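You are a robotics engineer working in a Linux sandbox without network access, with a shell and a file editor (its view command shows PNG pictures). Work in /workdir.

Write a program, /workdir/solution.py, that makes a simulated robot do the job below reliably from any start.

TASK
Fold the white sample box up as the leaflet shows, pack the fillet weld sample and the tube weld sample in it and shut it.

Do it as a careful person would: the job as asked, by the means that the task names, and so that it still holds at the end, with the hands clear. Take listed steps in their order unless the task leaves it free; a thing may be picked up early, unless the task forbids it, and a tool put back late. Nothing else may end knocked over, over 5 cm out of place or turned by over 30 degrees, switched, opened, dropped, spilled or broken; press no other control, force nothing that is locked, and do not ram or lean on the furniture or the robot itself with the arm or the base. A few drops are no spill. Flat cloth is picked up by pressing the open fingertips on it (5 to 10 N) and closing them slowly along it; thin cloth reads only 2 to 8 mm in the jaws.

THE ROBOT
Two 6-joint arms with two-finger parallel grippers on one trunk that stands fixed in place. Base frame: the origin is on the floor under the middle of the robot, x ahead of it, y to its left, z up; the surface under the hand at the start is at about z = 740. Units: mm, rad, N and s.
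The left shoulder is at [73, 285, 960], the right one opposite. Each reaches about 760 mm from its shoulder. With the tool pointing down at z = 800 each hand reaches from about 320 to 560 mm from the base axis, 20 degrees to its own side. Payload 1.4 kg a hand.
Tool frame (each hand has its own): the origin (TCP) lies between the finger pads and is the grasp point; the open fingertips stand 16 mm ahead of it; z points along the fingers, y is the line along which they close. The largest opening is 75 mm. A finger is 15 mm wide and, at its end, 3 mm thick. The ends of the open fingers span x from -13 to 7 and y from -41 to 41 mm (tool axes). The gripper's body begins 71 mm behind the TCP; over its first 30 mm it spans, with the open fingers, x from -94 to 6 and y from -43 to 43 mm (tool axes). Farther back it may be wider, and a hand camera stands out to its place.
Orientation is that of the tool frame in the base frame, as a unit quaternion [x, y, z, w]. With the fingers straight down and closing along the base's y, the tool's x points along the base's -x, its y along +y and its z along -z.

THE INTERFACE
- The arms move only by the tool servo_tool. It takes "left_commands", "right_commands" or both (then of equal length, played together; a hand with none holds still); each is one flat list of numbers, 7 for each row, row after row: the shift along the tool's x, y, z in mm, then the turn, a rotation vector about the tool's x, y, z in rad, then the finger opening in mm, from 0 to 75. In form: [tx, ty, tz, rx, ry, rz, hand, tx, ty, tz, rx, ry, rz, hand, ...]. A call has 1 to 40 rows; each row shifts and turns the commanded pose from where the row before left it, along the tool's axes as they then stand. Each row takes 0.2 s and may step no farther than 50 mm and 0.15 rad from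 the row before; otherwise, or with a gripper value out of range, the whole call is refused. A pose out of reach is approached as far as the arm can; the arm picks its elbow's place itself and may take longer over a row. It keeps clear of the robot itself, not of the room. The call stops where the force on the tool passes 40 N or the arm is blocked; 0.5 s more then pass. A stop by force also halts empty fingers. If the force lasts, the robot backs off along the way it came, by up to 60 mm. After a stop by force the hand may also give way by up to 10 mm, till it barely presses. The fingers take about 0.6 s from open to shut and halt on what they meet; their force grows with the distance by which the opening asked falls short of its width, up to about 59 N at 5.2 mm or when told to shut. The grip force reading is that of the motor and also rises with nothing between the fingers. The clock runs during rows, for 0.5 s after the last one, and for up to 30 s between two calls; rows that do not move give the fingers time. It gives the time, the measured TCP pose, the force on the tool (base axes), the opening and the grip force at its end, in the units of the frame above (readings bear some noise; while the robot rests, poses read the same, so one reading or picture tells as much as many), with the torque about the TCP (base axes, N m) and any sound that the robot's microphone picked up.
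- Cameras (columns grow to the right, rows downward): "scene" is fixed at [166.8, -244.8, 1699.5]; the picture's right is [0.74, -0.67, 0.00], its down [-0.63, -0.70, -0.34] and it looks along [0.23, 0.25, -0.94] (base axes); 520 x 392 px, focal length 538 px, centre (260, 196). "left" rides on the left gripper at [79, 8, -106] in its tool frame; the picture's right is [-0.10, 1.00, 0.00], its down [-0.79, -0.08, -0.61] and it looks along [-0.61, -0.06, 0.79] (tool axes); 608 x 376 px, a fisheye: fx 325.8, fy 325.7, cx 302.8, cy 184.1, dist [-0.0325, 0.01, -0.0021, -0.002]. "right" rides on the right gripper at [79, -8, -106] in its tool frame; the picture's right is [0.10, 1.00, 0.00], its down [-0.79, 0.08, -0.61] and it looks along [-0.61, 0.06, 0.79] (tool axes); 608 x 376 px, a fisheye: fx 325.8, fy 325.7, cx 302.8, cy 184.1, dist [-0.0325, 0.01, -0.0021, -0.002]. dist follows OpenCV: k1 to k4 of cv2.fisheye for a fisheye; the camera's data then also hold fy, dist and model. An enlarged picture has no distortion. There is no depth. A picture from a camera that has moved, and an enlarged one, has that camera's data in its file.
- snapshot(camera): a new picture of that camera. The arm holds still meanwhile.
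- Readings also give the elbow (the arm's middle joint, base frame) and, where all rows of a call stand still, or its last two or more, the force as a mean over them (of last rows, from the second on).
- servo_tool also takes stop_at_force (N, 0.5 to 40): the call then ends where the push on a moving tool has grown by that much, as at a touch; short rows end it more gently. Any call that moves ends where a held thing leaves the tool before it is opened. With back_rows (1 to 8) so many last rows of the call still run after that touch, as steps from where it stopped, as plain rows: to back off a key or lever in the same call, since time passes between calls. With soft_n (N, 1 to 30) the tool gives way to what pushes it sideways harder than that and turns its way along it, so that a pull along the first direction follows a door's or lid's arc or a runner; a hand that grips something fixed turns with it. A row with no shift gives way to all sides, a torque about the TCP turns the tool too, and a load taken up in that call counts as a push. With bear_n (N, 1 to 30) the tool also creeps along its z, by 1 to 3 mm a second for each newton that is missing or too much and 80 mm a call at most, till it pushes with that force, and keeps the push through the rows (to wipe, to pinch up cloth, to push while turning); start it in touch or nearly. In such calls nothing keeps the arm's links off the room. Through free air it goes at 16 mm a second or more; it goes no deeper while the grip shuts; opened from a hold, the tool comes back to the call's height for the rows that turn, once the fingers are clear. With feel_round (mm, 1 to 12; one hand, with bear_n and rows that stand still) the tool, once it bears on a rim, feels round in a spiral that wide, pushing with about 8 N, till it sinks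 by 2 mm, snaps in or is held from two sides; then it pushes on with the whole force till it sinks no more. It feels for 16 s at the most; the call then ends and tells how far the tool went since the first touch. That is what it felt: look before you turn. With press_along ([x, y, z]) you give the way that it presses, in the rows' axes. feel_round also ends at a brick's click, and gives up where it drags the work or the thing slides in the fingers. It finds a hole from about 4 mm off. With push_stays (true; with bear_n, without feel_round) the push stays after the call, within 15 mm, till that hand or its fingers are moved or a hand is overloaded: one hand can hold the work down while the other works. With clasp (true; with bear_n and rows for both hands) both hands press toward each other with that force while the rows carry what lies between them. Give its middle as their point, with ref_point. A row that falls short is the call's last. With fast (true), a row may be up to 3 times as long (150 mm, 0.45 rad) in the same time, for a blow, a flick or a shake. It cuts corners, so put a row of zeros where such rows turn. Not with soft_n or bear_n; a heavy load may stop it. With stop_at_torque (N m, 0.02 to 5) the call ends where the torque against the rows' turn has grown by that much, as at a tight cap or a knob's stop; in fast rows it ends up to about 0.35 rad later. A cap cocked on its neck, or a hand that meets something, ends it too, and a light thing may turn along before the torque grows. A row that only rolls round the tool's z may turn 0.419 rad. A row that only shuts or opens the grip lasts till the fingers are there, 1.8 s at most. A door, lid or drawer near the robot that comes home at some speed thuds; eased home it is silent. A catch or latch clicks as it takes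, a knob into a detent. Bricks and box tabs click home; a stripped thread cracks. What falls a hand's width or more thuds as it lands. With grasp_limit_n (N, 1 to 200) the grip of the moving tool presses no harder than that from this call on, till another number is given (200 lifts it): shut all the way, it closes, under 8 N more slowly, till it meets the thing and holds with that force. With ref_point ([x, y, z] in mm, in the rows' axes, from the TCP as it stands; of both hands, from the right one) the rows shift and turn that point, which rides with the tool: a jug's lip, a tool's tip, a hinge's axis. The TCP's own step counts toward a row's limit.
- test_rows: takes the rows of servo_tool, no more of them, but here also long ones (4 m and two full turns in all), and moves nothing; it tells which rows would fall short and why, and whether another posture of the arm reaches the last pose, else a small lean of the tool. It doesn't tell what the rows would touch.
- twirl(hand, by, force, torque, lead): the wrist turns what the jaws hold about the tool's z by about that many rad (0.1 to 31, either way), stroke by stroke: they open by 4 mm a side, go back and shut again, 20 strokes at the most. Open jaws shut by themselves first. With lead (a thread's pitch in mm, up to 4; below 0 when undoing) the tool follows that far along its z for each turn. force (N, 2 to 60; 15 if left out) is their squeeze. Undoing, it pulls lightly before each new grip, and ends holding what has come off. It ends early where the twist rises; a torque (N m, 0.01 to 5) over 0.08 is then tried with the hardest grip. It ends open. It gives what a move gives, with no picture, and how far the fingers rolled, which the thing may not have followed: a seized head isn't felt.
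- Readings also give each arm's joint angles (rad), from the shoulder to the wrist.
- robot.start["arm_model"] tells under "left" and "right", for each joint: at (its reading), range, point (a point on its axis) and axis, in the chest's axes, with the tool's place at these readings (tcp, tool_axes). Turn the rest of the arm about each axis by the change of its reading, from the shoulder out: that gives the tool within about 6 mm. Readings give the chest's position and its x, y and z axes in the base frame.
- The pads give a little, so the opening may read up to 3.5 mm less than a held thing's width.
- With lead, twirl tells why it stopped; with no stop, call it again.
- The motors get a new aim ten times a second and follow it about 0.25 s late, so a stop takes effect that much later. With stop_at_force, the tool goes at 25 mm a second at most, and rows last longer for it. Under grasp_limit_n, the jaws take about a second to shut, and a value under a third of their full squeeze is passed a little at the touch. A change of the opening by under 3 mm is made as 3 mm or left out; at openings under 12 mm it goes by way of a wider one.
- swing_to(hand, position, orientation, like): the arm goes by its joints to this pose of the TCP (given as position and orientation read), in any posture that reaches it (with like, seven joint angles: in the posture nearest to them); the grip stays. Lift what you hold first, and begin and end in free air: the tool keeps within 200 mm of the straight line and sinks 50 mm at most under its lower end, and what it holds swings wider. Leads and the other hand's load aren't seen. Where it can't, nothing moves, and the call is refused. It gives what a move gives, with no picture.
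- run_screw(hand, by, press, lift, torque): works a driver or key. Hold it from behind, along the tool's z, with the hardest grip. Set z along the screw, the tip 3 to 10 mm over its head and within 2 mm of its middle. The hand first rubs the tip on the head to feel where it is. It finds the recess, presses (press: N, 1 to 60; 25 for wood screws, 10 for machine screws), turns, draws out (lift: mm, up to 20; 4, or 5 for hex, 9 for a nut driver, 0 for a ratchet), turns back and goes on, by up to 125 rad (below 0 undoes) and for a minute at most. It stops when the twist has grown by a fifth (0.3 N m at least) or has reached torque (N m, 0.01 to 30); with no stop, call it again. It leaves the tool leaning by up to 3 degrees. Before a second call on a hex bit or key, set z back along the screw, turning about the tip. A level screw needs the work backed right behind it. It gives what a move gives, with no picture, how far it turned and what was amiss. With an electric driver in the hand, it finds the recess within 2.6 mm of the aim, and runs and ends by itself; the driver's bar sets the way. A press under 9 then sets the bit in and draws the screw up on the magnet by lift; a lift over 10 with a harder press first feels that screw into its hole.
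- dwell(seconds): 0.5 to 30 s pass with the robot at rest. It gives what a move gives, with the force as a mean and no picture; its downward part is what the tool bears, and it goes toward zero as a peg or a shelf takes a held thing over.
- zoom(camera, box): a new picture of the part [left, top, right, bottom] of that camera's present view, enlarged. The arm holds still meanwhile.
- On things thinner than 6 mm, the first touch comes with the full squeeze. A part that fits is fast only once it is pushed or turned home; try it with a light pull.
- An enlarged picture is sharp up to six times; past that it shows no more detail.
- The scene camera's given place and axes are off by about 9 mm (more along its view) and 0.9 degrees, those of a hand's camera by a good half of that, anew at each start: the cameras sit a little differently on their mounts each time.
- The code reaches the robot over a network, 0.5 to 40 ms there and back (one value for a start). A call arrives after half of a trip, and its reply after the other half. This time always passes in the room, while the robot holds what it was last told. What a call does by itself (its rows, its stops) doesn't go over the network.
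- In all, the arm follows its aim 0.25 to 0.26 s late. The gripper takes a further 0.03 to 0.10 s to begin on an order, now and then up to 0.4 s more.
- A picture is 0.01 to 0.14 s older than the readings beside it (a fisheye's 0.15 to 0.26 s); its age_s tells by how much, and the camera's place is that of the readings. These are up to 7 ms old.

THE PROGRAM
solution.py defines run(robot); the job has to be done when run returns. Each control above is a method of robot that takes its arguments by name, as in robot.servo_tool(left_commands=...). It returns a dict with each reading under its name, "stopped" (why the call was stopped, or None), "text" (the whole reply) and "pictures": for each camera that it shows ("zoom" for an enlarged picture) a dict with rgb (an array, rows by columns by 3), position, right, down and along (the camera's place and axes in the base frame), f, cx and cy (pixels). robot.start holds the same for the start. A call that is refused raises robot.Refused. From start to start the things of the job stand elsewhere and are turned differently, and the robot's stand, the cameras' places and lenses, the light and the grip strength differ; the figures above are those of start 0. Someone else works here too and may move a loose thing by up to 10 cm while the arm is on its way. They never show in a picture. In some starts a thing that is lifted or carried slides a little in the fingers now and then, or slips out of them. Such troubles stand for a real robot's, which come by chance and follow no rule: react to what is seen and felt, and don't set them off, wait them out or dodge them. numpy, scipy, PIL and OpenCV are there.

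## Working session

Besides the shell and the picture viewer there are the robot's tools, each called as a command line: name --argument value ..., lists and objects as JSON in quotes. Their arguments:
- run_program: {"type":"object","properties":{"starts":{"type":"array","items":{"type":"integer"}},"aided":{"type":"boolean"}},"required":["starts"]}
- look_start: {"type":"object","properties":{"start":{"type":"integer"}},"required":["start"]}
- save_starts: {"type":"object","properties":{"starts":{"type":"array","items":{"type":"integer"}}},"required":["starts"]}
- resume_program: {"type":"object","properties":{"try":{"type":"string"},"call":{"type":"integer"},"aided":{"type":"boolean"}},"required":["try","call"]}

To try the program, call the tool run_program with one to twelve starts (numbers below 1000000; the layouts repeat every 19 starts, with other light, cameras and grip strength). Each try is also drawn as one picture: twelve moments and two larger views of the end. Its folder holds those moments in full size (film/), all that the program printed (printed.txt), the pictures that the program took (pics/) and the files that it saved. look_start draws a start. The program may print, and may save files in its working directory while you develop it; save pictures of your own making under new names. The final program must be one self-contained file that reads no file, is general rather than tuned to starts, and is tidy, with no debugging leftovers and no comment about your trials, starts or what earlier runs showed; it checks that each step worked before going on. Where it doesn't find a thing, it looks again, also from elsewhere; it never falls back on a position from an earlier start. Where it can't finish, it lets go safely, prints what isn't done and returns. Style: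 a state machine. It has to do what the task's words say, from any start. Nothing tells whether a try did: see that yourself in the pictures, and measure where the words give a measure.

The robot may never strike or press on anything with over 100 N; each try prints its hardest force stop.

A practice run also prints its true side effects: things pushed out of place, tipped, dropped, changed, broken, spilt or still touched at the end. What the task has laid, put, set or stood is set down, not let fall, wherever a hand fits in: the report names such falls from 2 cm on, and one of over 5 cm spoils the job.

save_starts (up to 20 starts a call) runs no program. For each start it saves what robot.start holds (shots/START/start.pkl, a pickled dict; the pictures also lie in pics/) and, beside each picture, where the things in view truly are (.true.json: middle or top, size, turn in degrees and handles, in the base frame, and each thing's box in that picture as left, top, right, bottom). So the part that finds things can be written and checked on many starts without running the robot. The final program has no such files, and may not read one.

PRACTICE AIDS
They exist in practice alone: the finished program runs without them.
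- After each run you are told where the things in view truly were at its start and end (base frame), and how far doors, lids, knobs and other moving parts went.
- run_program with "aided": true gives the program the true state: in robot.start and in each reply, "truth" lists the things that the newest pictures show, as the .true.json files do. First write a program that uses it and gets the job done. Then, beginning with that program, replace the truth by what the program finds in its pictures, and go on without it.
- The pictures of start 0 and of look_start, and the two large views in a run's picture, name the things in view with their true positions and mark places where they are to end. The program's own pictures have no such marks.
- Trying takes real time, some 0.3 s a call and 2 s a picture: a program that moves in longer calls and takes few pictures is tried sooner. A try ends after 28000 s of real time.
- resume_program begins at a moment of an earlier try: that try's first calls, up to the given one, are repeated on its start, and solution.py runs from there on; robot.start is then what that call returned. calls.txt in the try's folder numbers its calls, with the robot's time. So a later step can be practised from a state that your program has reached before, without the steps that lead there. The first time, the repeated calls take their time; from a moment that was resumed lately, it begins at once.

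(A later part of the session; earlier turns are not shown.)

```bash
cd /workdir && cat src/a_base.py src/b_rig.py src/c_model.py
```

```text
import copy
import itertools
import math
import numpy as np
import cv2
from scipy.spatial.transform import Rotation

UP = np.array([0.0, 0.0, 1.0])


def unit(v):
    v = np.asarray(v, float)
    return v / np.linalg.norm(v)


def dot(a, b):
    return np.sum(a * b, -1)


def cross(a, b):
    a, b = np.asarray(a, float), np.asarray(b, float)
    return a[..., [1, 2, 0]] * b[..., [2, 0, 1]] - a[..., [2, 0, 1]] * b[..., [1, 2, 0]]


def level(azimuth):
    return np.stack([np.cos(azimuth), np.sin(azimuth), 0.0 * azimuth], -1)


def tipped(out, angle):
    """Straight up, tipped toward out by an angle."""
    angle = np.asarray(angle)[..., None]
    return out * np.sin(angle) + UP * np.cos(angle)


def rot(vec):
    return cv2.Rodrigues(np.asarray(vec, float))[0]


def about(axis, degrees):
    return rot(np.asarray(axis, float) * math.radians(degrees))


def rotvec(R):
    return Rotation.from_matrix(R).as_rotvec()


def pose(R=None, p=(0, 0, 0)):
    T = np.eye(4)
    if R is not None:
        T[:3, :3] = R
    T[:3, 3] = p
    return T


def inv(T):
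    return pose(T[:3, :3].T, -T[:3, :3].T @ T[:3, 3])


def apply(T, P):
    return np.asarray(P, float) @ T[:3, :3].T + T[:3, 3]


def aim(along, closing):
    """Tool orientation with the fingers along one direction, closing along the other."""
    z = unit(along)
    y = unit(np.asarray(closing, float) - z * np.dot(closing, z))
    return np.column_stack([cross(y, z), y, z])


def blend(A, B, s):
    turn = rotvec(A[:3, :3].T @ B[:3, :3])
    return pose(A[:3, :3] @ rot(s * turn), A[:3, 3] + s * (B[:3, 3] - A[:3, 3]))


def wrap(a):
    return (a + math.pi) % (2 * math.pi) - math.pi


SIDE = {'left': 1.0, 'right': -1.0}
JOINT_LOW = np.array([-2.583, -1.536, 0.035, -1.536, 0.035, -2.059])
JOINT_HIGH = np.array([3.019, 2.059, 3.054, 1.536, 3.107, 2.059])
ROOT = np.array([60.0, 300.0, 960.0])
SHOULDER, UPPER_ARM, FOREARM, FOREARM_BEND, WRIST, HAND, CRANK = 20.0, 264.0, 252.25, 0.2402, 74.0, 166.35, 44.1


def joints_for(hand, T):
    """The six joint angles for tool poses, and how many mm of stretch the arm has left."""
    s, x, z = SIDE[hand], T[..., :3, 0], T[..., :3, 2]
    knuckle = T[..., :3, 3] - HAND * z - CRANK * x - ROOT * [1, s, 1]
    azimuth = np.arctan2(knuckle[..., 1], knuckle[..., 0])
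    out, across = level(azimuth), level(azimuth + math.pi / 2)
    pitch = np.arctan2(dot(z, out), z[..., 2]) % (2 * math.pi)
    r = dot(knuckle, out) - SHOULDER - WRIST * np.sin(pitch)
    h = knuckle[..., 2] - WRIST * np.cos(pitch)
    d = np.hypot(r, h)
    bend = np.arccos(np.clip((d * d - UPPER_ARM ** 2 - FOREARM ** 2) / (2 * UPPER_ARM * FOREARM), -1, 1))
    shoulder = np.arctan2(r, h) - np.arctan2(FOREARM * np.sin(bend), UPPER_ARM + FOREARM * np.cos(bend))
    elbow = bend + FOREARM_BEND
    ahead = tipped(out, pitch + math.pi / 2)
    roll = np.arctan2(dot(x, cross(z, ahead)), dot(x, ahead))
    yaw = math.pi / 2 + s * np.arcsin(np.clip(dot(z, across), -1, 1))
    return np.stack([-s * azimuth, shoulder, elbow, pitch - shoulder - elbow, yaw, -s * roll], -1), UPPER_ARM + FOREARM - d


def arm_at(hand, q):
    """For joint angles: the tool's pose, points on the six joint axes, and their directions."""
    s = SIDE[hand]
    out, across = level(-s * q[..., 0]), level(math.pi / 2 - s * q[..., 0])
    root = ROOT * [1, s, 1] + 0 * out
    shoulder = root + SHOULDER * out
    elbow = shoulder + UPPER_ARM * tipped(out, q[..., 1])
    wrist = elbow + FOREARM * tipped(out, q[..., 1] + q[..., 2] - FOREARM_BEND)
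    pitch = q[..., 1:4].sum(-1)
    link, ahead = tipped(out, pitch), tipped(out, pitch + math.pi / 2)
    knuckle = wrist + WRIST * link
    z = link * np.sin(q[..., 4:5]) - s * across * np.cos(q[..., 4:5])
    x = ahead * np.cos(q[..., 5:]) - s * cross(z, ahead) * np.sin(q[..., 5:])
    T = np.zeros(q.shape[:-1] + (4, 4))
    T[..., :3, :] = np.stack([x, cross(z, x), z, knuckle + HAND * z + CRANK * x], -1)
    T[..., 3, 3] = 1
    return (T, np.stack([root, shoulder, elbow, wrist, knuckle, knuckle], -2),
            np.stack([-s * UP + 0 * out, across, across, across, -s * ahead, -s * z], -2))


def joint_axes(hand, T):
    return arm_at(hand, joints_for(hand, T)[0])[1:]


HANDS = ('left', 'right')
# How far each joint comes to rest behind its command, going down and going up.
LAG_LOW = np.radians([-0.22, -0.75, -0.75, -0.15, -0.25, -0.45])
LAG_HIGH = np.radians([0.22, 0.75, 0.30, 0.45, 0.25, 0.45])
LAG_GAIN = 4.0
STIFFNESS = np.array([80.0, 80.0, 80.0, 10.0, 10.0, 10.0]) * 1000  # N mm / rad
TIP = np.array([-1.5, 0.0, 16.5])
NO_PUSH = np.zeros(3)


class Trouble(Exception):
    """A step cannot be done as planned."""


class Way:
    """A stop on a hand's way: tool pose, finger opening, the force to put on the world, and mm a row to get there."""

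    def __init__(self, T, opening=None, push=NO_PUSH, pace=30.0):
        self.T, self.opening, self.push, self.pace = T, opening, np.asarray(push, float), pace


def turned_about(point, vec):
    R = rot(vec)
    return pose(R, point - R @ point)


def tip_jacobian(hand, q):
    T, points, axes = arm_at(hand, q)
    tip = T[..., :3, :3] @ TIP + T[..., :3, 3]
    return cross(axes, tip[..., None, :] - points)


def loaded(hand, q, push):
    """The joint command that makes the fingertips push with a force while the joints stand at q."""
    return q + dot(tip_jacobian(hand, q), push[..., None, :]) / STIFFNESS


def spare_turn(q):
    """How far the joints are from their ends, in half degrees, which weigh like mm of clearance."""
    return 2 * np.degrees(np.minimum(q - JOINT_LOW, JOINT_HIGH - q)).min(-1)


def spare_reach(hand, T):
    q, stretch = joints_for(hand, T)
    return np.minimum(2 * stretch, spare_turn(q))


class Rig:
    """The two arms, driven by absolute poses in terms of their readings, with the joints' friction led."""

    def __init__(self, robot):
        self.robot = robot
        self.at, self.force, self.torque, self.width, self.squeeze, self.joints = {}, {}, {}, {}, {}, {}
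        self.read(robot.start)
        self.goal = {h: self.at[h].copy() for h in HANDS}
        self.cmd = {h: self.at[h].copy() for h in HANDS}
        self.lead = {h: np.zeros(6) for h in HANDS}
        self.trim = {h: np.zeros(6) for h in HANDS}
        self.push = {h: NO_PUSH for h in HANDS}
        self.opening = {h: float(self.width[h]) for h in HANDS}

    def read(self, reply):
        self.reply = reply
        for h in HANDS:
            if h + '_position' in reply:
                self.at[h] = pose(Rotation.from_quat(reply[h + '_orientation']).as_matrix(), reply[h + '_position'])
                self.force[h] = np.array(reply[h + '_force'], float)
                self.torque[h] = np.array(reply[h + '_torque'], float)
                self.width[h] = reply[h + '_width']
                self.squeeze[h] = reply[h + '_gripper_force']
                self.joints[h] = np.delete(reply[h + '_joint angles'], 2)

    def row(self, hand, way):
        q = joints_for(hand, way.T)[0]
        change = wrap(q - joints_for(hand, self.goal[hand])[0])
        self.lead[hand] = np.clip(self.lead[hand] + LAG_GAIN * change, LAG_LOW, LAG_HIGH)
        self.trim[hand] = self.trim[hand] * math.exp(-np.abs(change).max() / 0.5)
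        step = inv(self.cmd[hand]) @ arm_at(hand, loaded(hand, q, way.push) + self.lead[hand] + self.trim[hand])[0]
        shift, turn = step[:3, 3], rotvec(step[:3, :3])
        shift = shift * min(1.0, 49.5 / max(np.linalg.norm(shift), 1e-9))
        turn = turn * min(1.0, 0.149 / max(np.linalg.norm(turn), 1e-9))
        self.cmd[hand] = self.cmd[hand] @ pose(rot(turn), shift)
        self.goal[hand], self.opening[hand], self.push[hand] = way.T.copy(), way.opening, way.push
        return [float(v) for v in (*shift, *turn, min(75.0, max(0.0, way.opening)))]

    def play(self, tracks, rest=1, **options):
        """Plays rows given as {hand: [Way, ...]}; returns why it stopped, or None."""
        for h, track in tracks.items():
            if min(spare_reach(h, way.T) for way in track) < 2:
                raise Trouble(f'the {h} hand cannot reach')
        count = max(len(t) for t in tracks.values()) + rest
        for first in range(0, count, 40):
            span = range(first, min(first + 40, count))
            commands = {h + '_commands': [v for i in span for v in self.row(h, track[min(i, len(track) - 1)])]
                        for h, track in tracks.items()}
            self.read(self.robot.servo_tool(**commands, **options))
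            short = [h for h in tracks if f'{h} hand out of reach' in self.reply['text']]
            for h in HANDS if self.reply['stopped'] else short:
                self.lose_track(h)
            if self.reply['stopped'] or short:
                return self.reply['stopped'] or 'out of reach'
        return None

    def lose_track(self, hand):
        """The robot has put its own command in place of ours: start again from the readings."""
        self.goal[hand], self.push[hand], self.trim[hand] = self.at[hand].copy(), NO_PUSH, np.zeros(6)
        self.cmd[hand] = arm_at(hand, joints_for(hand, self.at[hand])[0] + self.lead[hand])[0]

    def track(self, hand, ways):
        """Rows from the last goal through these stops."""
        rows = []
        last = Way(self.goal[hand], self.opening[hand], self.push[hand])
        for way in ways:
            opening = last.opening if way.opening is None else way.opening
            shift = np.linalg.norm(way.T[:3, 3] - last.T[:3, 3]) + abs(opening - last.opening) / 2
            angle = np.linalg.norm(rotvec(last.T[:3, :3].T @ way.T[:3, :3]))
            n = math.ceil(max(1, shift / way.pace, angle / 0.12, np.linalg.norm(way.push - last.push) / 2.5))
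            rows += [Way(blend(last.T, way.T, s), last.opening + s * (opening - last.opening), last.push + s * (way.push - last.push))
                     for s in np.arange(1, n + 1) / n]
            last = rows[-1]
        return rows

    def move(self, hand, *ways, rest=1, **options):
        return self.play({hand: self.track(hand, ways)}, rest, **options)

    def felt(self, hand):
        """The force that the fingertips put on the world, from how far the joints are held off their command."""
        q = joints_for(hand, self.at[hand])[0]
        off = wrap(joints_for(hand, self.cmd[hand])[0] - q) - self.lead[hand]
        doubt = (LAG_HIGH - LAG_LOW) / 2
        return np.linalg.lstsq(tip_jacobian(hand, q) / (STIFFNESS * doubt)[:, None], off / doubt, rcond=None)[0]

    def miss(self, hand):
        return self.goal[hand][:3, 3] - self.at[hand][:3, 3]

    def settle(self, hand, within=1.0, tries=3):
        """In free air, takes out what friction has left between the goal and the readings."""
        for _ in range(tries):
            goal, miss = self.goal[hand], np.linalg.norm(self.miss(hand))
            if miss > 6 or np.linalg.norm(rotvec(goal[:3, :3].T @ self.at[hand][:3, :3])) > 0.03:
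                self.lose_track(hand)
                self.move(hand, Way(goal))
                continue
            if miss < within:
                break
            error = wrap(joints_for(hand, self.goal[hand])[0] - joints_for(hand, self.at[hand])[0])
            lead = np.clip(self.lead[hand] + LAG_GAIN * error, LAG_LOW, LAG_HIGH)
            self.trim[hand] = self.trim[hand] + 0.8 * error * (np.abs(lead - self.lead[hand]) < np.abs(error))
            self.lead[hand] = lead
            self.move(hand, Way(self.goal[hand]))

    def snap(self, camera):
        self.reply = self.robot.snapshot(camera=camera)
        return self.reply['pictures'][camera]

    def zoom(self, camera, box):
        self.reply = self.robot.zoom(camera=camera, box=[int(v) for v in box])
        return self.reply['pictures']['zoom']


TABLE = 740.0
CARD = 3.0


def mirrored(points):
    return [(-x, y) for x, y in points]


def flipped(points):
    return [(x, -y) for x, y in points]


def whole(half):
    return half + mirrored(half)[::-1]


SIDE_SHAPE = [(76.5, -78.2), (135.0, -78.2), (135.0, 78.2), (76.5, 78.2)]
EAR_SHAPE = [(79.7, 78.2), (132.7, 78.2), (132.7, 118.0), (122.5, 137.4), (79.7, 137.4)]
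WING_SHAPE = [(72.0, 145.2), (82.0, 147.2), (92.0, 153.7), (102.0, 165.0), (112.0, 180.0), (122.3, 200.0), (122.3, 266.0), (72.0, 285.5)]
# name: (parent, a point of the crease, its axis, the outline on the flat blank)
PANELS = {
    'base': (None, None, None, whole([(76.5, -81.5), (76.5, 81.5)])),
    'side+': ('base', (76.5, 0), (0, -1), SIDE_SHAPE),
    'side-': ('base', (-76.5, 0), (0, 1), mirrored(SIDE_SHAPE)),
    'back ear+': ('side+', (0, 78.2), (1, 0), EAR_SHAPE),
    'back ear-': ('side-', (0, 78.2), (1, 0), mirrored(EAR_SHAPE)),
    'front ear+': ('side+', (0, -78.2), (-1, 0), flipped(EAR_SHAPE)),
    'front ear-': ('side-', (0, -78.2), (-1, 0), flipped(mirrored(EAR_SHAPE))),
    'front': ('base', (0, -81.5), (-1, 0), whole([(78.0, -139.8), (78.0, -81.5)])),
    'top': ('front', (0, -139.8), (-1, 0), whole([(74.0, -146.5), (74.0, -139.8)])),
    'inner': ('top', (0, -146.5), (-1, 0), whole([(71.0, -202.0), (74.0, -146.5)])),
    'back': ('base', (0, 81.5), (1, 0), whole([(76.5, 81.5), (76.5, 139.8)])),
    'lid': ('back', (0, 139.8), (1, 0), whole([(72.0, 139.8), (72.0, 293.0)])),
    'wing+': ('lid', (72.0, 0), (0, -1), WING_SHAPE),
    'wing-': ('lid', (-72.0, 0), (0, 1), mirrored(WING_SHAPE)),
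    'flap': ('lid', (0, 293.0), (1, 0), whole([(67.0, 293.0), (55.5, 341.5)])),
}


def panel_poses(angles):
    """Where each panel of the flat blank (mid-plane at z = 0) lies in the box frame, for crease angles in degrees."""
    poses = {}
    for name, (parent, point, axis, _) in PANELS.items():
        if parent is None:
            poses[name] = pose(p=(0, 0, CARD / 2))
        else:
            R = rot(np.array([*axis, 0.0]) * math.radians(angles.get(name, 0.0)))
            p = np.array([*point, 0.0])
            poses[name] = poses[parent] @ pose(R, p - R @ p)
    return poses


class Camera:
    """A picture with its lens."""

    def __init__(self, picture):
        self.rgb = np.asarray(picture['rgb'])
        axes = np.column_stack([picture['right'], picture['down'], picture['along']])
        u, _, vt = np.linalg.svd(axes)
        self.T = pose(u @ vt, picture['position'])
        self.f = np.array([picture['f'], picture.get('fy', picture['f'])], float)
        self.centre = np.array([picture['cx'], picture['cy']], float) - 0.5
        self.dist = np.asarray(picture['dist'], float) if picture.get('model') == 'fisheye' else None
        self.size = np.array(self.rgb.shape[1::-1])

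    def pixels(self, P):
        """Pixels of points given in the camera's frame."""
        if self.dist is None:
            return self.centre + self.f * P[..., :2] / np.maximum(P[..., 2:], 1e-3)
        r = np.maximum(np.hypot(P[..., 0], P[..., 1]), 1e-9)
        t = np.minimum(np.arctan2(r, P[..., 2]), 1.4)
        k, s = self.dist, t * t
        return self.centre + self.f * P[..., :2] * (t * (1 + s * (k[0] + s * (k[1] + s * (k[2] + s * k[3])))) / r)[..., None]

    def rays(self, uv):
        """Unit rays, in the camera's frame, through pixels."""
        m = (np.asarray(uv, float) - self.centre) / self.f
        if self.dist is None:
            d = np.concatenate([m, np.ones_like(m[..., :1])], -1)
            return d / np.linalg.norm(d, axis=-1, keepdims=True)
        r = np.maximum(np.linalg.norm(m, axis=-1), 1e-9)
        t, k = r.copy(), self.dist
        for _ in range(8):
            s = t * t
            t = r / (1 + s * (k[0] + s * (k[1] + s * (k[2] + s * k[3]))))
        return np.concatenate([m * (np.sin(t) / r)[..., None], np.cos(t)[..., None]], -1)
```

```bash
cd /workdir && cat src/d_fit.py src/e_world.py
```

```text
NAMES = list(PANELS)
CREASES = NAMES[1:]
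SLOTS = [[(s * 24.0, -77.0), (s * 24.0, -72.4), (s * 60.8, -72.4), (s * 60.8, -77.0)][::s] for s in (1, -1)]
TABS = [(-59.0, -26.0), (26.0, 59.0)]


def anticlockwise(points):
    p = np.array(points, float)
    area = np.sum(p[:, 0] * np.roll(p[:, 1], -1) - p[:, 1] * np.roll(p[:, 0], -1))
    return p if area > 0 else p[::-1]


OUTLINES = [anticlockwise(PANELS[n][3]) for n in NAMES]


def depth_inside(outline, xy):
    """How far points lie inside a convex outline (below zero: outside)."""
    side = np.roll(outline, -1, 0) - outline
    normal = np.column_stack([-side[:, 1], side[:, 0]]) / np.linalg.norm(side, axis=1)[:, None]
    return (xy @ normal.T - np.sum(outline * normal, 1)).min(-1)


def edge_samples(spacing=3.0):
    """Points along the cut edges of the blank: panel, place and outward normal."""
    loops = list(enumerate(OUTLINES)) + [(0, anticlockwise(s)[::-1]) for s in SLOTS]
    panel, place, normal = [], [], []
    for k, loop in loops:
        for a, b in zip(loop, np.roll(loop, -1, 0)):
            length = np.linalg.norm(b - a)
            count = max(1, int(length / spacing))
            out = np.array([b[1] - a[1], a[0] - b[0]]) / length
            for p in a + np.outer((np.arange(count) + 0.5) / count, b - a):
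                if any(depth_inside(o, p + 0.6 * out) > 0 for j, o in enumerate(OUTLINES) if j != k):
                    continue
                if NAMES[k] == 'inner' and out[1] < -0.9 and any(lo < p[0] < hi for lo, hi in TABS):
                    p = p + 2.5 * out
                panel.append(k), place.append(p), normal.append(out)
    return np.array(panel), np.array(place), np.array(normal)


EDGE_PANEL, EDGE_PLACE, EDGE_NORMAL = edge_samples()


def moved_by(crease, name):
    while name is not None and name != crease:
        name = PANELS[name][0]
    return name == crease


MOVED = np.array([[moved_by(c, n) for n in NAMES] for c in CREASES])


def hidden_by_panels(eye, points, own, poses):
    hidden = np.zeros(len(points), bool)
    for k, T in enumerate(poses):
        back = inv(T)
        e, p = apply(back, eye), apply(back, points)
        crossing = (e[2] * p[:, 2] < 0) & (np.abs(p[:, 2]) > 0.3) & (own != k)
        if crossing.any():
            s = e[2] / (e[2] - p[crossing, 2])
            hit = e[:2] + s[:, None] * (p[crossing, :2] - e[:2])
            hidden[crossing] |= depth_inside(OUTLINES[k], hit) > -1.5
    return hidden


def gripper_hulls(opening):
    """Convex pieces that cover the fingers and the body, in the tool frame."""
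    pieces = []
    for s in (1, -1):
        rings = [(16, -13, 7, 3.5), (-8, -24, 7, 9), (-62, -75, 7, 33)]
        corners = [[(x, s * (opening / 2 + y), z) for x in (lo, hi) for y in (0, thick)] for z, lo, hi, thick in rings]
        pieces += [corners[0] + corners[1], corners[1] + corners[2]]
    reach = max(45, opening / 2 + 36)
    pieces.append([(x, y, z) for x in (-94, 7) for y in (-reach, reach) for z in (-64, -100)])
    return [np.array(p, float) for p in pieces]


def arm_hulls(hand, tool, opening):
    """Convex pieces that cover a whole arm, in the base frame."""
    cube = np.array([(x, y, z) for x in (-1, 1) for y in (-1, 1) for z in (-1, 1)], float)
    lens = np.array([85.0, 8.0 * SIDE[hand], -112.0])
    pieces = gripper_hulls(opening) + [cube * (40, 40, 50) + (-CRANK, 0, -140), cube * 18 + lens,
                                       np.vstack([cube * 7 + lens, cube * 7 + (-10, 0, -125)])]
    points = joint_axes(hand, tool)[0]
    links = [np.vstack([points[i] + cube * r, points[i + 1] + cube * r]) for i, r in ((0, 50), (1, 42), (2, 38), (3, 45))]
    return [apply(tool, p) for p in pieces] + links


def hull_mask(cam, hulls, margin):
    """Pixels covered by convex pieces given in the camera's frame."""
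    mask = np.zeros(cam.size[::-1], np.uint8)
    for P in hulls:
        i, j = np.triu_indices(len(P), 1)
        dense = np.concatenate([P[i] + s * (P[j] - P[i]) for s in (0, 0.25, 0.5, 0.75, 1)])
        dense = dense[dense[:, 2] > 5]
        if len(dense) > 2:
            uv = np.clip(cam.pixels(dense), -4000, 4000)
            cv2.fillConvexPoly(mask, cv2.convexHull(np.round(uv).astype(np.int32)), 1)
    return cv2.dilate(mask, np.ones((2 * margin + 1,) * 2, np.uint8)) > 0


def sample(image, uv):
    uv = np.asarray(uv, np.float32)
    flat = uv.reshape(-1, 2)
    pad = -len(flat) % 256
    grid = np.concatenate([flat, np.zeros((pad, 2), np.float32)]).reshape(-1, 256, 2)
    out = cv2.remap(image, grid[..., 0], grid[..., 1], cv2.INTER_LINEAR, borderMode=cv2.BORDER_REPLICATE)
    return out.reshape(-1, *image.shape[2:])[:len(flat)].reshape(uv.shape[:-1] + image.shape[2:])


class View:
    """A picture made ready for fitting; read is the tool's pose by the readings, for a hand's camera."""

    def __init__(self, name, cam, read=None):
        self.name, self.cam, self.read = name, cam, read
        smooth = cv2.GaussianBlur(cam.rgb.astype(np.float32), (0, 0), 0.8)
        self.white = np.log(smooth[..., 2] + 25.0)
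        self.usable = np.zeros(cam.size[::-1], np.float32)
        self.usable[3:-3, 3:-3] = 1


def box_pose(x):
    return pose(rot([0, 0, x[2]]), [x[0], x[1], TABLE])


def project_edges(view, C, state):
    """The visible edge samples in a view: index, pixel, normal in the picture, and Jacobians along that normal."""
    B = box_pose(state)
    frames = panel_poses(dict(zip(CREASES, state[3:])))
    poses = np.array([B @ frames[n] for n in NAMES])
    eye = C[:3, 3]
    height = np.einsum('ki,ki->k', eye - poses[:, :3, 3], poses[:, :3, 2])
    M = poses[EDGE_PANEL]
    local = np.column_stack([EDGE_PLACE, CARD / 2 * np.sign(height)[EDGE_PANEL]])
    P = np.einsum('nij,nj->ni', M[:, :3, :3], local) + M[:, :3, 3]
    Q = (P - eye) @ C[:3, :3]
    uv = view.cam.pixels(Q)
    index = np.flatnonzero((Q[:, 2] > 10) & (sample(view.usable, uv) > 0.99))
    index = index[~hidden_by_panels(eye, P[index], EDGE_PANEL[index], poses)]
    P, Q, uv, M = P[index], Q[index], uv[index], M[index]
    D = np.stack([view.cam.pixels(Q + 0.1 * C[k, :3]) - uv for k in range(3)], -1) / 0.1
    out = np.einsum('nij,nj->ni', M[:, :3, :2], EDGE_NORMAL[index])
    along = np.einsum('nij,nj->ni', D, cross(M[:, :3, 2], out))
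    length = np.linalg.norm(along, axis=1)
    normal = np.column_stack([along[:, 1], -along[:, 0]]) / np.maximum(length, 1e-9)[:, None]
    normal *= np.sign(np.einsum('ni,nij,nj->n', normal, D, out))[:, None]
    g = np.einsum('ni,nij->nj', normal, D)
    J_view = -np.column_stack([g, cross(P - eye, g)])
    J_state = np.zeros((len(P), 3 + len(CREASES)))
    J_state[:, :2] = g[:, :2]
    J_state[:, 2] = cross(P - B[:3, 3], g)[:, 2]
    for c, name in enumerate(CREASES):
        _, point, axis, _ = PANELS[name]
        T = poses[c + 1]
        lever = cross(T[:3, :2] @ axis, P - apply(T, [*point, 0.0]))
        J_state[:, 3 + c] = np.sum(lever * g, 1) * MOVED[c, EDGE_PANEL[index]] * math.pi / 180
    return index, uv, normal, J_view, J_state, np.minimum(1.0, length)


def edge_profiles(view, uv, normal, reach):
    """The drop in whiteness across each edge sample, for every whole-pixel offset up to reach."""
    offsets = np.arange(-reach - 2, reach + 3)
    line = uv[:, None] + offsets[None, :, None] * normal[:, None]
    white, usable = sample(view.white, line), sample(view.usable, line) > 0.99
    return (white[:, :-2] - white[:, 2:]) * usable[:, :-2] * usable[:, 2:]


def nearest_edges(view, uv, normal, reach):
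    drop = edge_profiles(view, uv, normal, reach)
    offsets = np.arange(-reach, reach + 1)
    mid = drop[:, 1:-1]
    peak = (mid >= drop[:, :-2]) & (mid > drop[:, 2:]) & (mid > 0.06)
    merit = peak * np.minimum(mid, 0.2) * np.exp(-0.5 * (offsets / (0.7 * reach)) ** 2)
    best, n = merit.argmax(1), np.arange(len(uv))
    a, b, c = drop[n, best], drop[n, best + 1], drop[n, best + 2]
    shift = offsets[best] + 0.5 * (a - c) / np.minimum(a - 2 * b + c, -1e-6) * (merit[n, best] > 0)
    return shift, np.minimum(1.0, b / 0.15) * (merit[n, best] > 0)


# The filter's state: the box, its creases, the scene camera's error and, for each arm, its errors.
BOX, ANGLES, SCENE = slice(0, 3), slice(3, 17), slice(17, 23)
ARM = {'left': 23, 'right': 51}
OFFSET, SAG, FOOT, MOUNT, PLAY = 0, 6, 10, 16, 22
ARM_SIGMA = np.array([0.02, 0.02, 0.02, 0.04, 0.03, 0.03] + [0.002, 0.002, 0.015, 0.01] + [4.0] * 3 + [0.012] * 3
                     + [3.5] * 3 + [0.006] * 3 + [0.0035, 0.003, 0.003, 0.009, 0.006, 0.006])
SCENE_SIGMA = np.array([8.0, 8.0, 12.0, 0.012, 0.012, 0.012])
TIP_CORNER = np.array([6.0, 38.8, 16.0])
SETTLE = (14, 10, 7, 5, 4, 3, 3)


def skew(v):
    return np.array([[0, -v[2], v[1]], [v[2], 0, -v[0]], [-v[1], v[0], 0]])


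def joint_slip(hand, q, x, play):
    """How far the joints truly stand from their readings, and the weight's torque on the four that it bends."""
    e = x[ARM[hand]:ARM[hand] + len(ARM_SIGMA)]
    T, points, axes = arm_at(hand, q)
    p = np.moveaxis(points, -2, 0)
    masses = (((p[1] + p[2]) / 2, 1.4, 1), ((p[2] + p[3]) / 2, 1.0, 2), (p[4], 0.6, 3), (p[4] + 66 * T[..., :3, 2], 0.8, 5))
    load = np.stack([sum(-9.81e-3 * m * dot(cross(c - p[j], UP), axes[..., j, :]) for c, m, last in masses if last >= j)
                     for j in range(1, 5)], -1)
    slip = e[OFFSET:SAG] + play * e[PLAY:] + 0 * q
    slip[..., 1:5] += e[SAG:FOOT] * load
    return slip, load


def foot_error(hand, x):
    e = x[ARM[hand] + FOOT:ARM[hand] + MOUNT]
    return pose(p=e[:3]) @ turned_about(ROOT * [1, SIDE[hand], 1], e[3:])


def arm_truth(hand, read, x, play=1.0):
    """The true tool pose for a read one, and how a point riding on the tool moves with the arm's errors."""
    q = joints_for(hand, read)[0]
    slip, load = joint_slip(hand, q, x, play)
    points, axes = arm_at(hand, q)[1:]

    def jacobian(at):
        J = np.zeros((6, len(ARM_SIGMA)))
        J[:, OFFSET:SAG] = np.vstack([cross(axes, at - points).T, axes.T])
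        J[:, SAG:FOOT] = J[:, 1:5] * load
        J[:, FOOT:MOUNT] = np.eye(6)
        J[:3, FOOT + 3:MOUNT] = -skew(at - points[0])
        J[:, PLAY:] = J[:, OFFSET:SAG] * play
        return J

    return foot_error(hand, x) @ arm_at(hand, q + slip)[0], jacobian


class Belief:
    """A mean and a covariance, with how well they explained the last pictures."""

    def __init__(self, x, P):
        self.x, self.P = x.copy(), P.copy()
        self.seen, self.matched = np.zeros(len(NAMES)), np.zeros(len(NAMES))
        self.share = self.score = 0.0

    def loosen(self, index, sigma, value=None):
        """Adds doubt to one entry; with a value, starts it afresh."""
        if value is not None:
            self.x[index] = value
            self.P[index, :] = self.P[:, index] = 0
        self.P[index, index] += sigma ** 2

    def panel_share(self, name):
        k = NAMES.index(name)
        return self.matched[k] / max(self.seen[k], 1.0)


class World:
    """What is known of the box and of the robot's own errors, kept up from pictures."""

    def __init__(self, rig):
        self.rig = rig
        sigma = np.concatenate([[200.0, 200.0, 1.0], np.full(14, 0.3), SCENE_SIGMA, ARM_SIGMA, ARM_SIGMA])
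        self.belief = Belief(np.zeros(len(sigma)), np.diag(sigma ** 2))
        self.mount = {h: pose(aim([-0.6095, -0.0598 * SIDE[h], 0.7906], [-0.787, -0.0767 * SIDE[h], -0.6124]),
                              [79.4, 7.8 * SIDE[h], -106.3]) for h in HANDS}
        self.last_look = {h: rig.at[h].copy() for h in HANDS}
        self.clutter = np.zeros((0, 3))

    @property
    def box(self):
        return box_pose(self.belief.x)

    @property
    def angles(self):
        return dict(zip(CREASES, self.belief.x[ANGLES]))

    def expect(self, crease, value, sigma):
        self.belief.loosen(3 + CREASES.index(crease), sigma, value)

    def nudged(self, mm, degrees):
        """The box may have moved by about this much."""
        for index, sigma in enumerate((mm, mm, math.radians(degrees))):
            self.belief.loosen(index, sigma)

    def kept_play(self, hand, read):
        step = inv(self.last_look[hand]) @ read
        return 0.8 * math.exp(-np.linalg.norm(step[:3, 3]) / 150 - np.linalg.norm(rotvec(step[:3, :3])) / 0.6)

    def tool(self, hand, read=None):
        read = self.rig.at[hand] if read is None else read
        return arm_truth(hand, read, self.belief.x, self.kept_play(hand, read))[0]

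    def joints(self, hand, T, play=0.0):
        """The joint readings at which the tool truly stands at T, and the arm's stretch left."""
        true, stretch = joints_for(hand, inv(foot_error(hand, self.belief.x)) @ T)
        q = true - joint_slip(hand, true, self.belief.x, play)[0]
        return true - joint_slip(hand, q, self.belief.x, play)[0], stretch

    def reading_for(self, hand, T):
        """The pose that the readings show when the tool truly stands at T."""
        rough = arm_at(hand, self.joints(hand, T)[0])[0]
        return arm_at(hand, self.joints(hand, T, self.kept_play(hand, rough))[0])[0]

    def camera(self, view, x):
        """The true place of a view's camera, and its twist by the state."""
        J = np.zeros((6, len(x)))
        if view.read is None:
            J[:, SCENE] = np.eye(6)
            e, T = x[SCENE], view.cam.T
            return pose(rot(e[3:]) @ T[:3, :3], T[:3, 3] + e[:3]), J
        first = ARM[view.name]
        tool, jacobian = arm_truth(view.name, view.read, x)
        C = tool @ self.true_mount(view.name, x)
        J[:, first:first + len(ARM_SIGMA)] = jacobian(C[:3, 3])
        J[:3, first + MOUNT:first + MOUNT + 3] = J[3:, first + MOUNT + 3:first + PLAY] = tool[:3, :3]
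        return C, J

    def true_mount(self, hand, x):
        e, M = x[ARM[hand] + MOUNT:ARM[hand] + PLAY], self.mount[hand]
        return pose(rot(e[3:]) @ M[:3, :3], M[:3, 3] + e[:3])

    def view(self, name, picture):
        """Prepares a picture: notes the hand's pose and blanks out what the robot hides."""
        cam, b = Camera(picture), self.belief
        view = View(name, cam, None if name == 'scene' else cam.T @ inv(self.mount[name]))
        if view.read is not None:
            kept = self.kept_play(name, view.read)
            part = slice(ARM[name] + PLAY, ARM[name] + len(ARM_SIGMA))
            b.x[part] *= kept
            b.P[part, :] *= kept
            b.P[:, part] *= kept
            b.P[part, part] += (1 - kept ** 2) * np.diag(ARM_SIGMA[PLAY:] ** 2)
            self.last_look[name] = view.read
        back = inv(self.camera(view, b.x)[0])
        for h in HANDS:
            if h == name:
                hulls = [apply(inv(self.true_mount(h, b.x)), p) for p in gripper_hulls(self.rig.width[h])]
            else:
                hulls = [apply(back, p) for p in arm_hulls(h, self.tool(h), self.rig.width[h])]
            view.usable[hull_mask(cam, hulls, 4)] = 0
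        return view

    def fit(self, views, prior, start=None, reaches=SETTLE):
        """The belief after laying the model's edges on those in the views."""
        x = (prior.x if start is None else start).copy()
        root = np.linalg.cholesky(prior.P + 1e-12 * np.eye(len(x)))
        information = np.eye(len(x))
        for reach in reaches:
            rows = []
            for view in views:
                C, twist = self.camera(view, x)
                index, uv, normal, J_view, J_state, density = project_edges(view, C, x[:17])
                if len(index):
                    shift, strength = nearest_edges(view, uv, normal, reach)
                    J = J_view @ twist
                    J[:, :17] += J_state
                    rows.append((J @ root, shift, strength * density))
            if not rows:
                break
            J, shift, weight = (np.concatenate(part) for part in zip(*rows))
            pull = np.linalg.solve(root, prior.x - x)
            step = np.zeros(len(x))
            for width in (0.6 * reach, 0.4 * reach, 0.25 * reach):
                w = weight / (1 + ((shift - J @ step) / width) ** 2) ** 2 / (2.0 + 0.3 * reach * reach)
                information = np.eye(len(x)) + (J.T * w) @ J
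                step = np.linalg.solve(information, pull + J.T @ (w * shift))
            x += root @ step
        result = Belief(x, root @ np.linalg.solve(information, root.T))
        result.P = (result.P + result.P.T) / 2
        for view in views:
            index, uv, normal, _, _, density = project_edges(view, self.camera(view, x)[0], x[:17])
            if len(index):
                shift, strength = nearest_edges(view, uv, normal, 3)
                hit = density * strength * np.exp(-0.5 * (shift / 1.2) ** 2)
                result.seen += np.bincount(EDGE_PANEL[index], density, len(NAMES))
                result.matched += np.bincount(EDGE_PANEL[index], hit, len(NAMES))
        result.share = result.matched.sum() / max(result.seen.sum(), 1.0)
        surprise = np.sum(np.linalg.solve(root, x - prior.x) ** 2)
        result.score = result.matched.sum() - 0.3 * result.seen.sum() - 0.5 * surprise
        return result

    def see_fingertips(self, hand, picture):
        """Finds how the hand's camera sits from where the open fingertips show; True if both did."""
        cam, b = Camera(picture), self.belief
        corners = np.array([TIP_CORNER * [1, s, 1] + [0, s * (self.rig.width[hand] - 75) / 2, 0] for s in (1, -1)])

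        def shown(x):
            return cam.pixels(apply(inv(self.true_mount(hand, x)), corners))

        found = [fingertip(cam.rgb, uv) for uv in shown(b.x)]
        if any(tip is None for tip in found):
            return False
        J = np.zeros((4, len(b.x)))
        for k in range(ARM[hand] + MOUNT, ARM[hand] + PLAY):
            step = 1e-3 * np.eye(len(b.x))[k]
            J[:, k] = (shown(b.x + step) - shown(b.x)).ravel() / 1e-3
        miss = (np.array(found) - shown(b.x)).ravel()
        S = J @ b.P @ J.T + 0.6 ** 2 * np.eye(4)
        if miss @ np.linalg.solve(S, miss) > 25:
            return False
        gain = b.P @ J.T @ np.linalg.inv(S)
        b.x += gain @ miss
        b.P -= gain @ S @ gain.T
        return True


def fingertip(rgb, near, reach=30):
    """The point of the dark finger that rises into the window round near, or None."""
    left, top = int(near[0]) - reach, int(near[1]) - reach
    zoom = 4
    grey = cv2.resize(rgb[top:top + 2 * reach + 20, left:left + 2 * reach, 0].astype(np.float32), None,
                      fx=zoom, fy=zoom, interpolation=cv2.INTER_CUBIC)
    dark, light = np.percentile(grey[-20 * zoom:], 15), np.median(grey[:reach * zoom])
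    if light < 1.6 * dark + 15:
        return None
    count, labels, stats, _ = cv2.connectedComponentsWithStats((grey < (dark + light) / 2).astype(np.uint8))
    rising = [k for k in range(1, count) if stats[k, 1] + stats[k, 3] == len(grey) and stats[k, 1] > 2 * zoom]
    if not rising:
        return None
    k = max(rising, key=lambda k: stats[k, 4])
    row = stats[k, 1]
    widths = [np.sum(labels[min(row + d * zoom, len(grey) - 1)] == k) / zoom for d in (2, 12)]
    if not (3 < widths[0] < 12 and 9 < widths[1] < 24):
        return None
    column = np.flatnonzero(labels[row + zoom] == k).mean()
    return np.array([left + (column + 0.5) / zoom - 0.5, top + row / zoom - 0.5])
```

```bash
cd /workdir && cat src/f_plan.py src/g_crew.py
```

```text
# Balls (x, y, z, radius) round one finger and round the gripper in the tool frame, and round the wrist at its knuckle.
FINGER_BALLS = np.array([(7, -9, 4, 5), (-4, 9, -3, 10), (0, 20, -58, 8), (-36, 16, -46, 9), (-58, 28, -78, 7)], float)
GRIPPER_BALLS = np.array([(x, s * y, z, r) for x, y, z, r in ((-15, 43, -94, 11), (-51, 33, -101, 8), (-98, 30, -74, 11))
                          for s in (1, -1)] + [(-44, 0, -152, 30), (-54, 11, -159, 35), (88, 3, -129, 13), (40, 0, -116, 11)], float)
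WRIST_BALLS = np.array([(73, 0, 0, 36), (53, 0, -43, 30), (8, 0, -64, 50)], float)
FOREARM_STOPS = np.array([0.2, 0.4, 0.6, 0.8, 1.0])
RADII = np.concatenate([FINGER_BALLS[:, 3], FINGER_BALLS[:, 3], GRIPPER_BALLS[:, 3], WRIST_BALLS[:, 3], [26, 26, 26, 30, 40]])
PAST_FINGERS = slice(2 * len(FINGER_BALLS), None)
PLATFORM = np.array([[-100.0, -450.0, 823.0], [164.0, 450.0, 865.0]])
LENS = np.array([82.0, 0.0, -116.0])
AMPLE = 25.0


def arm_balls(hand, q, opening):
    T, points, axes = arm_at(hand, q)
    shift = np.asarray(opening)[..., None, None] * [0, 0.5, 0] + np.zeros(q.shape[:-1] + (1, 3))
    local = np.concatenate([(FINGER_BALLS[:, :3] + shift) * [1, s, 1] for s in (1, -1)]
                           + [GRIPPER_BALLS[:, :3] * [1, SIDE[hand], 1] + 0 * shift], -2)
    elbow, wrist, knuckle = (points[..., k, None, :] for k in (2, 3, 4))
    ahead = -SIDE[hand] * axes[..., 4, None, :]
    return np.concatenate([local @ np.swapaxes(T[..., :3, :3], -1, -2) + T[..., None, :3, 3],
                           knuckle - WRIST_BALLS[:, :1] * ahead + WRIST_BALLS[:, 2:3] * (knuckle - wrist) / WRIST,
                           wrist + FOREARM_STOPS[:, None] * (elbow - wrist)], -2)


def outside(excess):
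    """The distance from a box, given how far a point lies beyond each pair of its faces."""
    return np.linalg.norm(np.maximum(excess, 0), axis=-1) + np.minimum(excess.max(-1), 0)


def trunk_gap(balls):
    platform = outside(np.maximum(PLATFORM[0] - balls, balls - PLATFORM[1]))
    post = outside(np.stack([np.hypot(balls[..., 0] - ROOT[0], np.abs(balls[..., 1]) - ROOT[1]) - 57,
                             np.maximum(balls[..., 2] - 1023, 880 - balls[..., 2])], -1))
    return (np.minimum(platform, post) - RADII).min(-1)


def arms_gap(one, other):
    """The least gap between one arm along its whole way and each pose of the other."""
    a = one.reshape(-1, 3)
    square = dot(a, a) + dot(other, other)[..., None] - 2 * other @ a.T
    gaps = np.sqrt(np.maximum(square, 0)) - np.tile(RADII, len(a) // len(RADII))
    return (gaps.min(-1) - RADII).min(-1) + 6


def gripper_gap(points, opening):
    """How far points in the tool frame are from the fingers, the gripper's body and its camera."""
    x, y, z = np.moveaxis(points, -1, 0)
    across = np.abs(y) - opening / 2
    back, thick = np.interp(z, (-62, -8, 16), (-75, -24, -13)), np.interp(z, (-62, -8, 16), (33, 9, 3.5))
    finger = np.maximum.reduce([x - 7, 0.8 * (back - x), -across, 0.93 * (across - thick), z - 16, -62 - z])
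    body = np.maximum.reduce([x - 7, -94 - x, np.abs(y) - np.maximum(45, opening / 2 + 36), z + 62, -200 - z])
    return np.minimum.reduce([finger, body, np.linalg.norm(points - LENS, axis=-1) - 24])


def panel_points(outline, spacing=9.0):
    low, high = outline.min(0), outline.max(0)
    grid = np.stack(np.meshgrid(*(np.linspace(a, b, 2 + int((b - a) / spacing)) for a, b in zip(low, high))), -1).reshape(-1, 2)
    flat = np.vstack([grid[depth_inside(outline, grid) > -0.1], outline])
    return np.column_stack([flat, np.zeros(len(flat))])


PANEL_POINTS = dict(zip(NAMES, map(panel_points, OUTLINES)))


def card_points(angles, but=()):
    """Points on the panels that stand up from the table, in the box frame."""
    points = np.vstack([apply(T, PANEL_POINTS[name]) for name, T in panel_poses(angles).items() if name not in but])
    return points[points[:, 2] > 6]


class Poses:
    """Poses of one hand in the base frame, with how much room the arm has at each."""

    def __init__(self, world, hand, T, opening, push):
        self.hand, self.T, self.opening = hand, T, opening + np.zeros(len(T))
        self.q, stretch = world.joints(hand, T)
        asked = loaded(hand, self.q, push + np.zeros((len(T), 3)))
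        self.read, self.asked = arm_balls(hand, self.q, self.opening), arm_balls(hand, asked, self.opening)
        self.true = arm_balls(hand, joints_for(hand, T)[0], self.opening)
        bend = np.minimum(self.q[:, 2], asked[:, 2]) - FOREARM_BEND
        self.room = np.minimum.reduce([4 * stretch, np.degrees(bend) - 5, spare_turn(self.q), spare_turn(asked) + 4,
                                       trunk_gap(self.read) - 3, trunk_gap(self.asked) - 3,
                                       (self.true[:, :, 2] - RADII - TABLE)[:, PAST_FINGERS].min(1)])

    def pick(self, index):
        part = copy.copy(self)
        for name, value in vars(self).items():
            setattr(part, name, value if name == 'hand' else value[index])
        return part

    def gap_to(self, points, ease=0.0):
        """The room left to these points of the base frame; ease is added for light things that are meant to be near."""
        if not len(points):
            return np.full(len(self.T), AMPLE)
        local = (points - self.T[:, None, :3, 3]) @ self.T[:, :3, :3]
        arm, radii = self.true[:, -10:], RADII[-10:]
        square = dot(points, points) + dot(arm, arm)[..., None] - 2 * arm @ points.T
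        gap = np.minimum(gripper_gap(local, self.opening[:, None]).min(1), (np.sqrt(np.abs(square.min(-1))) - radii).min(1))
        return gap + ease

    def gap_from(self, other):
        """The room between each of these poses and all of the other hand's."""
        return np.minimum(arms_gap(other.asked, self.asked) - 6, arms_gap(other.true, self.true) - 14)


def tightness(room):
    """What little room costs; none at all rules a pose out."""
    return np.where(room > 0, np.maximum(AMPLE - room, 0) ** 2 / AMPLE, np.inf)


OTHER = {'left': 'right', 'right': 'left'}
STANDBY = {h: pose(aim(-UP, [0, 1, 0]), [290, 330 * SIDE[h], 950]) for h in HANDS}
HOLD_FORCE = 18.0
NO_POINTS = np.zeros((0, 3))


def finger_at(place, R, opening=0.0, finger=0):
    """The tool pose that puts the end of one finger's pad (finger 1 or -1, or 0 for between them) at a place."""
    return pose(R, place - R @ (TIP + [0, finger * opening / 2, -0.5]))


def holding_turns():
    """Orientations for a shut hand that presses down, and what each costs."""
    turns, costs = [], []
    for lean in (0, 18, 32, 45):
        for toward in np.arange(0, 360, 30) if lean else (0,):
            for roll in np.radians(np.arange(0, 360, 30)):
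                turns.append(about(level(math.radians(toward)), lean) @ aim(-UP, level(roll)))
                costs.append((lean / 22) ** 2)
    return np.array(turns), np.array(costs)


HOLD_TURNS, HOLD_COSTS = holding_turns()


class Stroke:
    """One way of doing a move: a hand, its stops in the box frame from above the work to clear of it, and a cost."""

    def __init__(self, hand, ways, cost, check=None):
        self.hand, self.ways, self.cost, self.check = hand, ways, cost, check


class Hold:
    """A shut hand that presses the card on the table; T is its true pose in the box frame."""

    def __init__(self, hand, T):
        self.hand, self.T, self.anchor = hand, T, None


class Crew:
    """Both hands at work on the box: one holds it down while the other makes strokes."""

    def __init__(self, world):
        self.world, self.rig = world, world.rig
        self.hold = None

    def poses(self, hand, ways):
        B = self.world.box
        return Poses(self.world, hand, B @ np.array([w.T for w in ways]), np.array([w.opening for w in ways], float),
                     np.array([w.push for w in ways]) @ B[:3, :3].T)

    def readings(self, hand, ways):
        B = self.world.box
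        return [Way(self.world.reading_for(hand, B @ w.T), w.opening, B[:3, :3] @ w.push, w.pace) for w in ways]

    def card(self, but=(), **changes):
        return apply(self.world.box, card_points({**self.world.angles, **changes}, but))

    def holds(self, hand, spots, card):
        """The ways to hold at these spots that are free of everything but the other hand: box poses, Poses, costs."""
        T = np.zeros((len(spots), len(HOLD_TURNS), 4, 4))
        T[..., :3, :3], T[..., 3, 3] = HOLD_TURNS, 1
        T[..., :3, 3] = np.array([(x, y, CARD + 1) for x, y, _ in spots])[:, None] - HOLD_TURNS @ TIP
        T, cost = T.reshape(-1, 4, 4), (np.array([spot[2] for spot in spots])[:, None] + HOLD_COSTS).ravel() + 6
        if self.hold and self.hold.hand == hand:
            near = [c for x, y, c in spots if np.linalg.norm(apply(self.hold.T, TIP)[:2] - (x, y)) < 5]
            if near:
                T, cost = np.concatenate([T, [self.hold.T]]), np.append(cost, near[0])
        poses = Poses(self.world, hand, self.world.box @ T, 0.0, -HOLD_FORCE * UP)
        keep = np.argsort(cost + tightness(poses.room))[:min(700, np.sum(poses.room > 0))]
        poses = poses.pick(keep)
        poses.room = np.minimum.reduce([poses.room, poses.gap_to(card, 4), poses.gap_to(self.world.clutter)])
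        free = poses.room > 0
        return T[keep][free], poses.pick(free), cost[keep][free]

    def choose(self, strokes, spots, worked, sweep=()):
        """The roomiest stroke with a hold to go with it; worked names the panels that it touches, sweep their angles."""
        card = self.card(worked)
        swept = np.vstack([self.card()] + [self.card([n for n in NAMES if n not in worked], **angles) for angles in sweep])
        ranked = []
        for stroke in strokes:
            poses = self.poses(stroke.hand, stroke.ways)
            room = poses.room.min()
            if room > 0:
                room = min(room, poses.gap_to(card, 12).min(), poses.gap_to(self.world.clutter).min())
            if room > 0:
                ranked.append((stroke.cost + tightness(room), room, stroke, poses))
        best, holds = (np.inf, None, None), {}
        for own, room, stroke, poses in sorted(ranked, key=lambda entry: entry[0])[:14]:
            if own >= best[0]:
                break
            if not spots:
                return own, stroke, None
            hand = OTHER[stroke.hand]
            if hand not in holds:
                holds[hand] = self.holds(hand, spots, swept)
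            T, held, cost = holds[hand]
            if len(T):
                total = own + cost + tightness(np.minimum(held.room, held.gap_from(poses)))
                if total.min() < best[0]:
                    best = (total.min(), stroke, Hold(hand, T[total.argmin()]))
        return best

    def standing(self, hand):
        return Poses(self.world, hand, self.world.tool(hand, self.rig.goal[hand])[None], self.rig.opening[hand], self.rig.push[hand])

    def route(self, hand, goal, opening):
        """The roomiest of a few ways through free air to a true pose: its room and its rows."""
        start, other = self.world.tool(hand, self.rig.goal[hand]), self.standing(OTHER[hand])
        card, best = self.card(), (-np.inf, None)
        raised = [[pose(p=(0, 0, max(0, TABLE + height - T[2, 3]))) @ T for T in (start, goal)] for height in (130, 190, 260)]
        for via in [[]] + raised + [[a, STANDBY[hand], b] for a, b in raised]:
            stops, stretch = joints_for(hand, np.array([start] + via + [goal]))
            if stretch[1:].min() < 0:
                continue
            q = []
            for a, b in zip(stops, stops[1:]):
                T = arm_at(hand, np.linspace(a, b, 9))[0]
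                shift = np.linalg.norm(np.diff(T[:, :3, 3], axis=0), axis=1).max()
                turn = np.linalg.norm(rotvec(np.swapaxes(T[:-1, :3, :3], 1, 2) @ T[1:, :3, :3]), axis=1).max()
                q += list(np.linspace(a, b, 1 + math.ceil(8 * max(shift / 36, turn / 0.12, 1e-3)))[1:])
            poses = Poses(self.world, hand, arm_at(hand, np.array(q))[0], max(opening, self.rig.opening[hand]), NO_PUSH)
            room = np.minimum.reduce([poses.room, poses.gap_to(card), poses.gap_to(self.world.clutter), poses.gap_from(other) + 6,
                                      poses.true[:, :, 2].min(1) - TABLE])
            spare = (room - np.minimum(min(room[0], room[-1]) - 1, 18)).min()
            if spare > best[0] and room.min() > 0:
                best = (spare, [Way(T, opening) for T in arm_at(hand, poses.q)[0]])
            if best[0] >= 0:
                break
        return best

    def travel(self, hand, goal, opening):
        spare, rows = self.route(hand, goal, opening)
        if spare < 0 and not self.hold and goal is not STANDBY[hand]:
            self.withdraw(OTHER[hand])
            spare, rows = self.route(hand, goal, opening)
        if rows is None:
            raise Trouble(f'no free way for the {hand} hand')
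        stop = self.rig.play({hand: rows}, rest=2)
        if stop:
            raise Trouble(f'the {hand} hand was stopped on its way: {stop}')

    def withdraw(self, hand):
        if np.linalg.norm(self.world.tool(hand)[:3, 3] - STANDBY[hand][:3, 3]) > 25:
            self.travel(hand, STANDBY[hand], self.rig.opening[hand])

    def over(self, hold, height):
        return pose(p=(0, 0, height)) @ hold.T

    def take_hold(self, hold):
        hand = hold.hand
        self.withdraw(OTHER[hand])
        self.travel(hand, self.world.box @ self.over(hold, 70), 0.0)
        self.world.look(hand)
        self.rig.move(hand, *self.readings(hand, [Way(self.over(hold, 8), 0.0, pace=20), Way(hold.T, 0.0, -3 * UP, 4)]))
        hold.anchor, self.hold = self.rig.at[hand].copy(), hold
        self.rig.move(hand, Way(hold.anchor, 0.0, -HOLD_FORCE * UP))
        self.world.nudged(2.0, 0.8)

    def let_go(self):
        if self.hold:
            hold, self.hold = self.hold, None
            self.rig.move(hold.hand, Way(hold.anchor, 0.0), *self.readings(hold.hand, [Way(self.over(hold, 8), 0.0, pace=4),
                                                                                       Way(self.over(hold, 70), 0.0, pace=20)]))
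            self.world.nudged(2.0, 0.8)

    def prepare(self, strokes, spots, worked, sweep=()):
        """Chooses a stroke, has the box held for it and brings the working hand to its first stop."""
        cost, stroke, hold = self.choose(strokes, spots, worked, sweep)
        if stroke is None:
            raise Trouble(f'no room to work on the {worked[0]}')
        if not (hold and self.hold and hold.hand == self.hold.hand and np.array_equal(hold.T, self.hold.T)):
            self.let_go()
            if hold:
                self.take_hold(hold)
            else:
                self.withdraw(OTHER[stroke.hand])
        self.travel(stroke.hand, self.world.box @ stroke.ways[0].T, stroke.ways[0].opening)
        self.world.look(stroke.hand)
        return stroke

    def perform(self, hand, ways, **options):
        """Plays stops given in the box frame; the holding hand leans against the working one's push."""
        tracks = {hand: self.rig.track(hand, self.readings(hand, ways))}
        if self.hold:
            tracks[self.hold.hand] = [Way(self.hold.anchor, 0.0, -HOLD_FORCE * UP - 0.4 * row.push * [1, 1, 0]) for row in tracks[hand]]
        stop = self.rig.play(tracks, **options)
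        if stop:
            raise Trouble(f'the {hand} hand was stopped at its work: {stop}')
```

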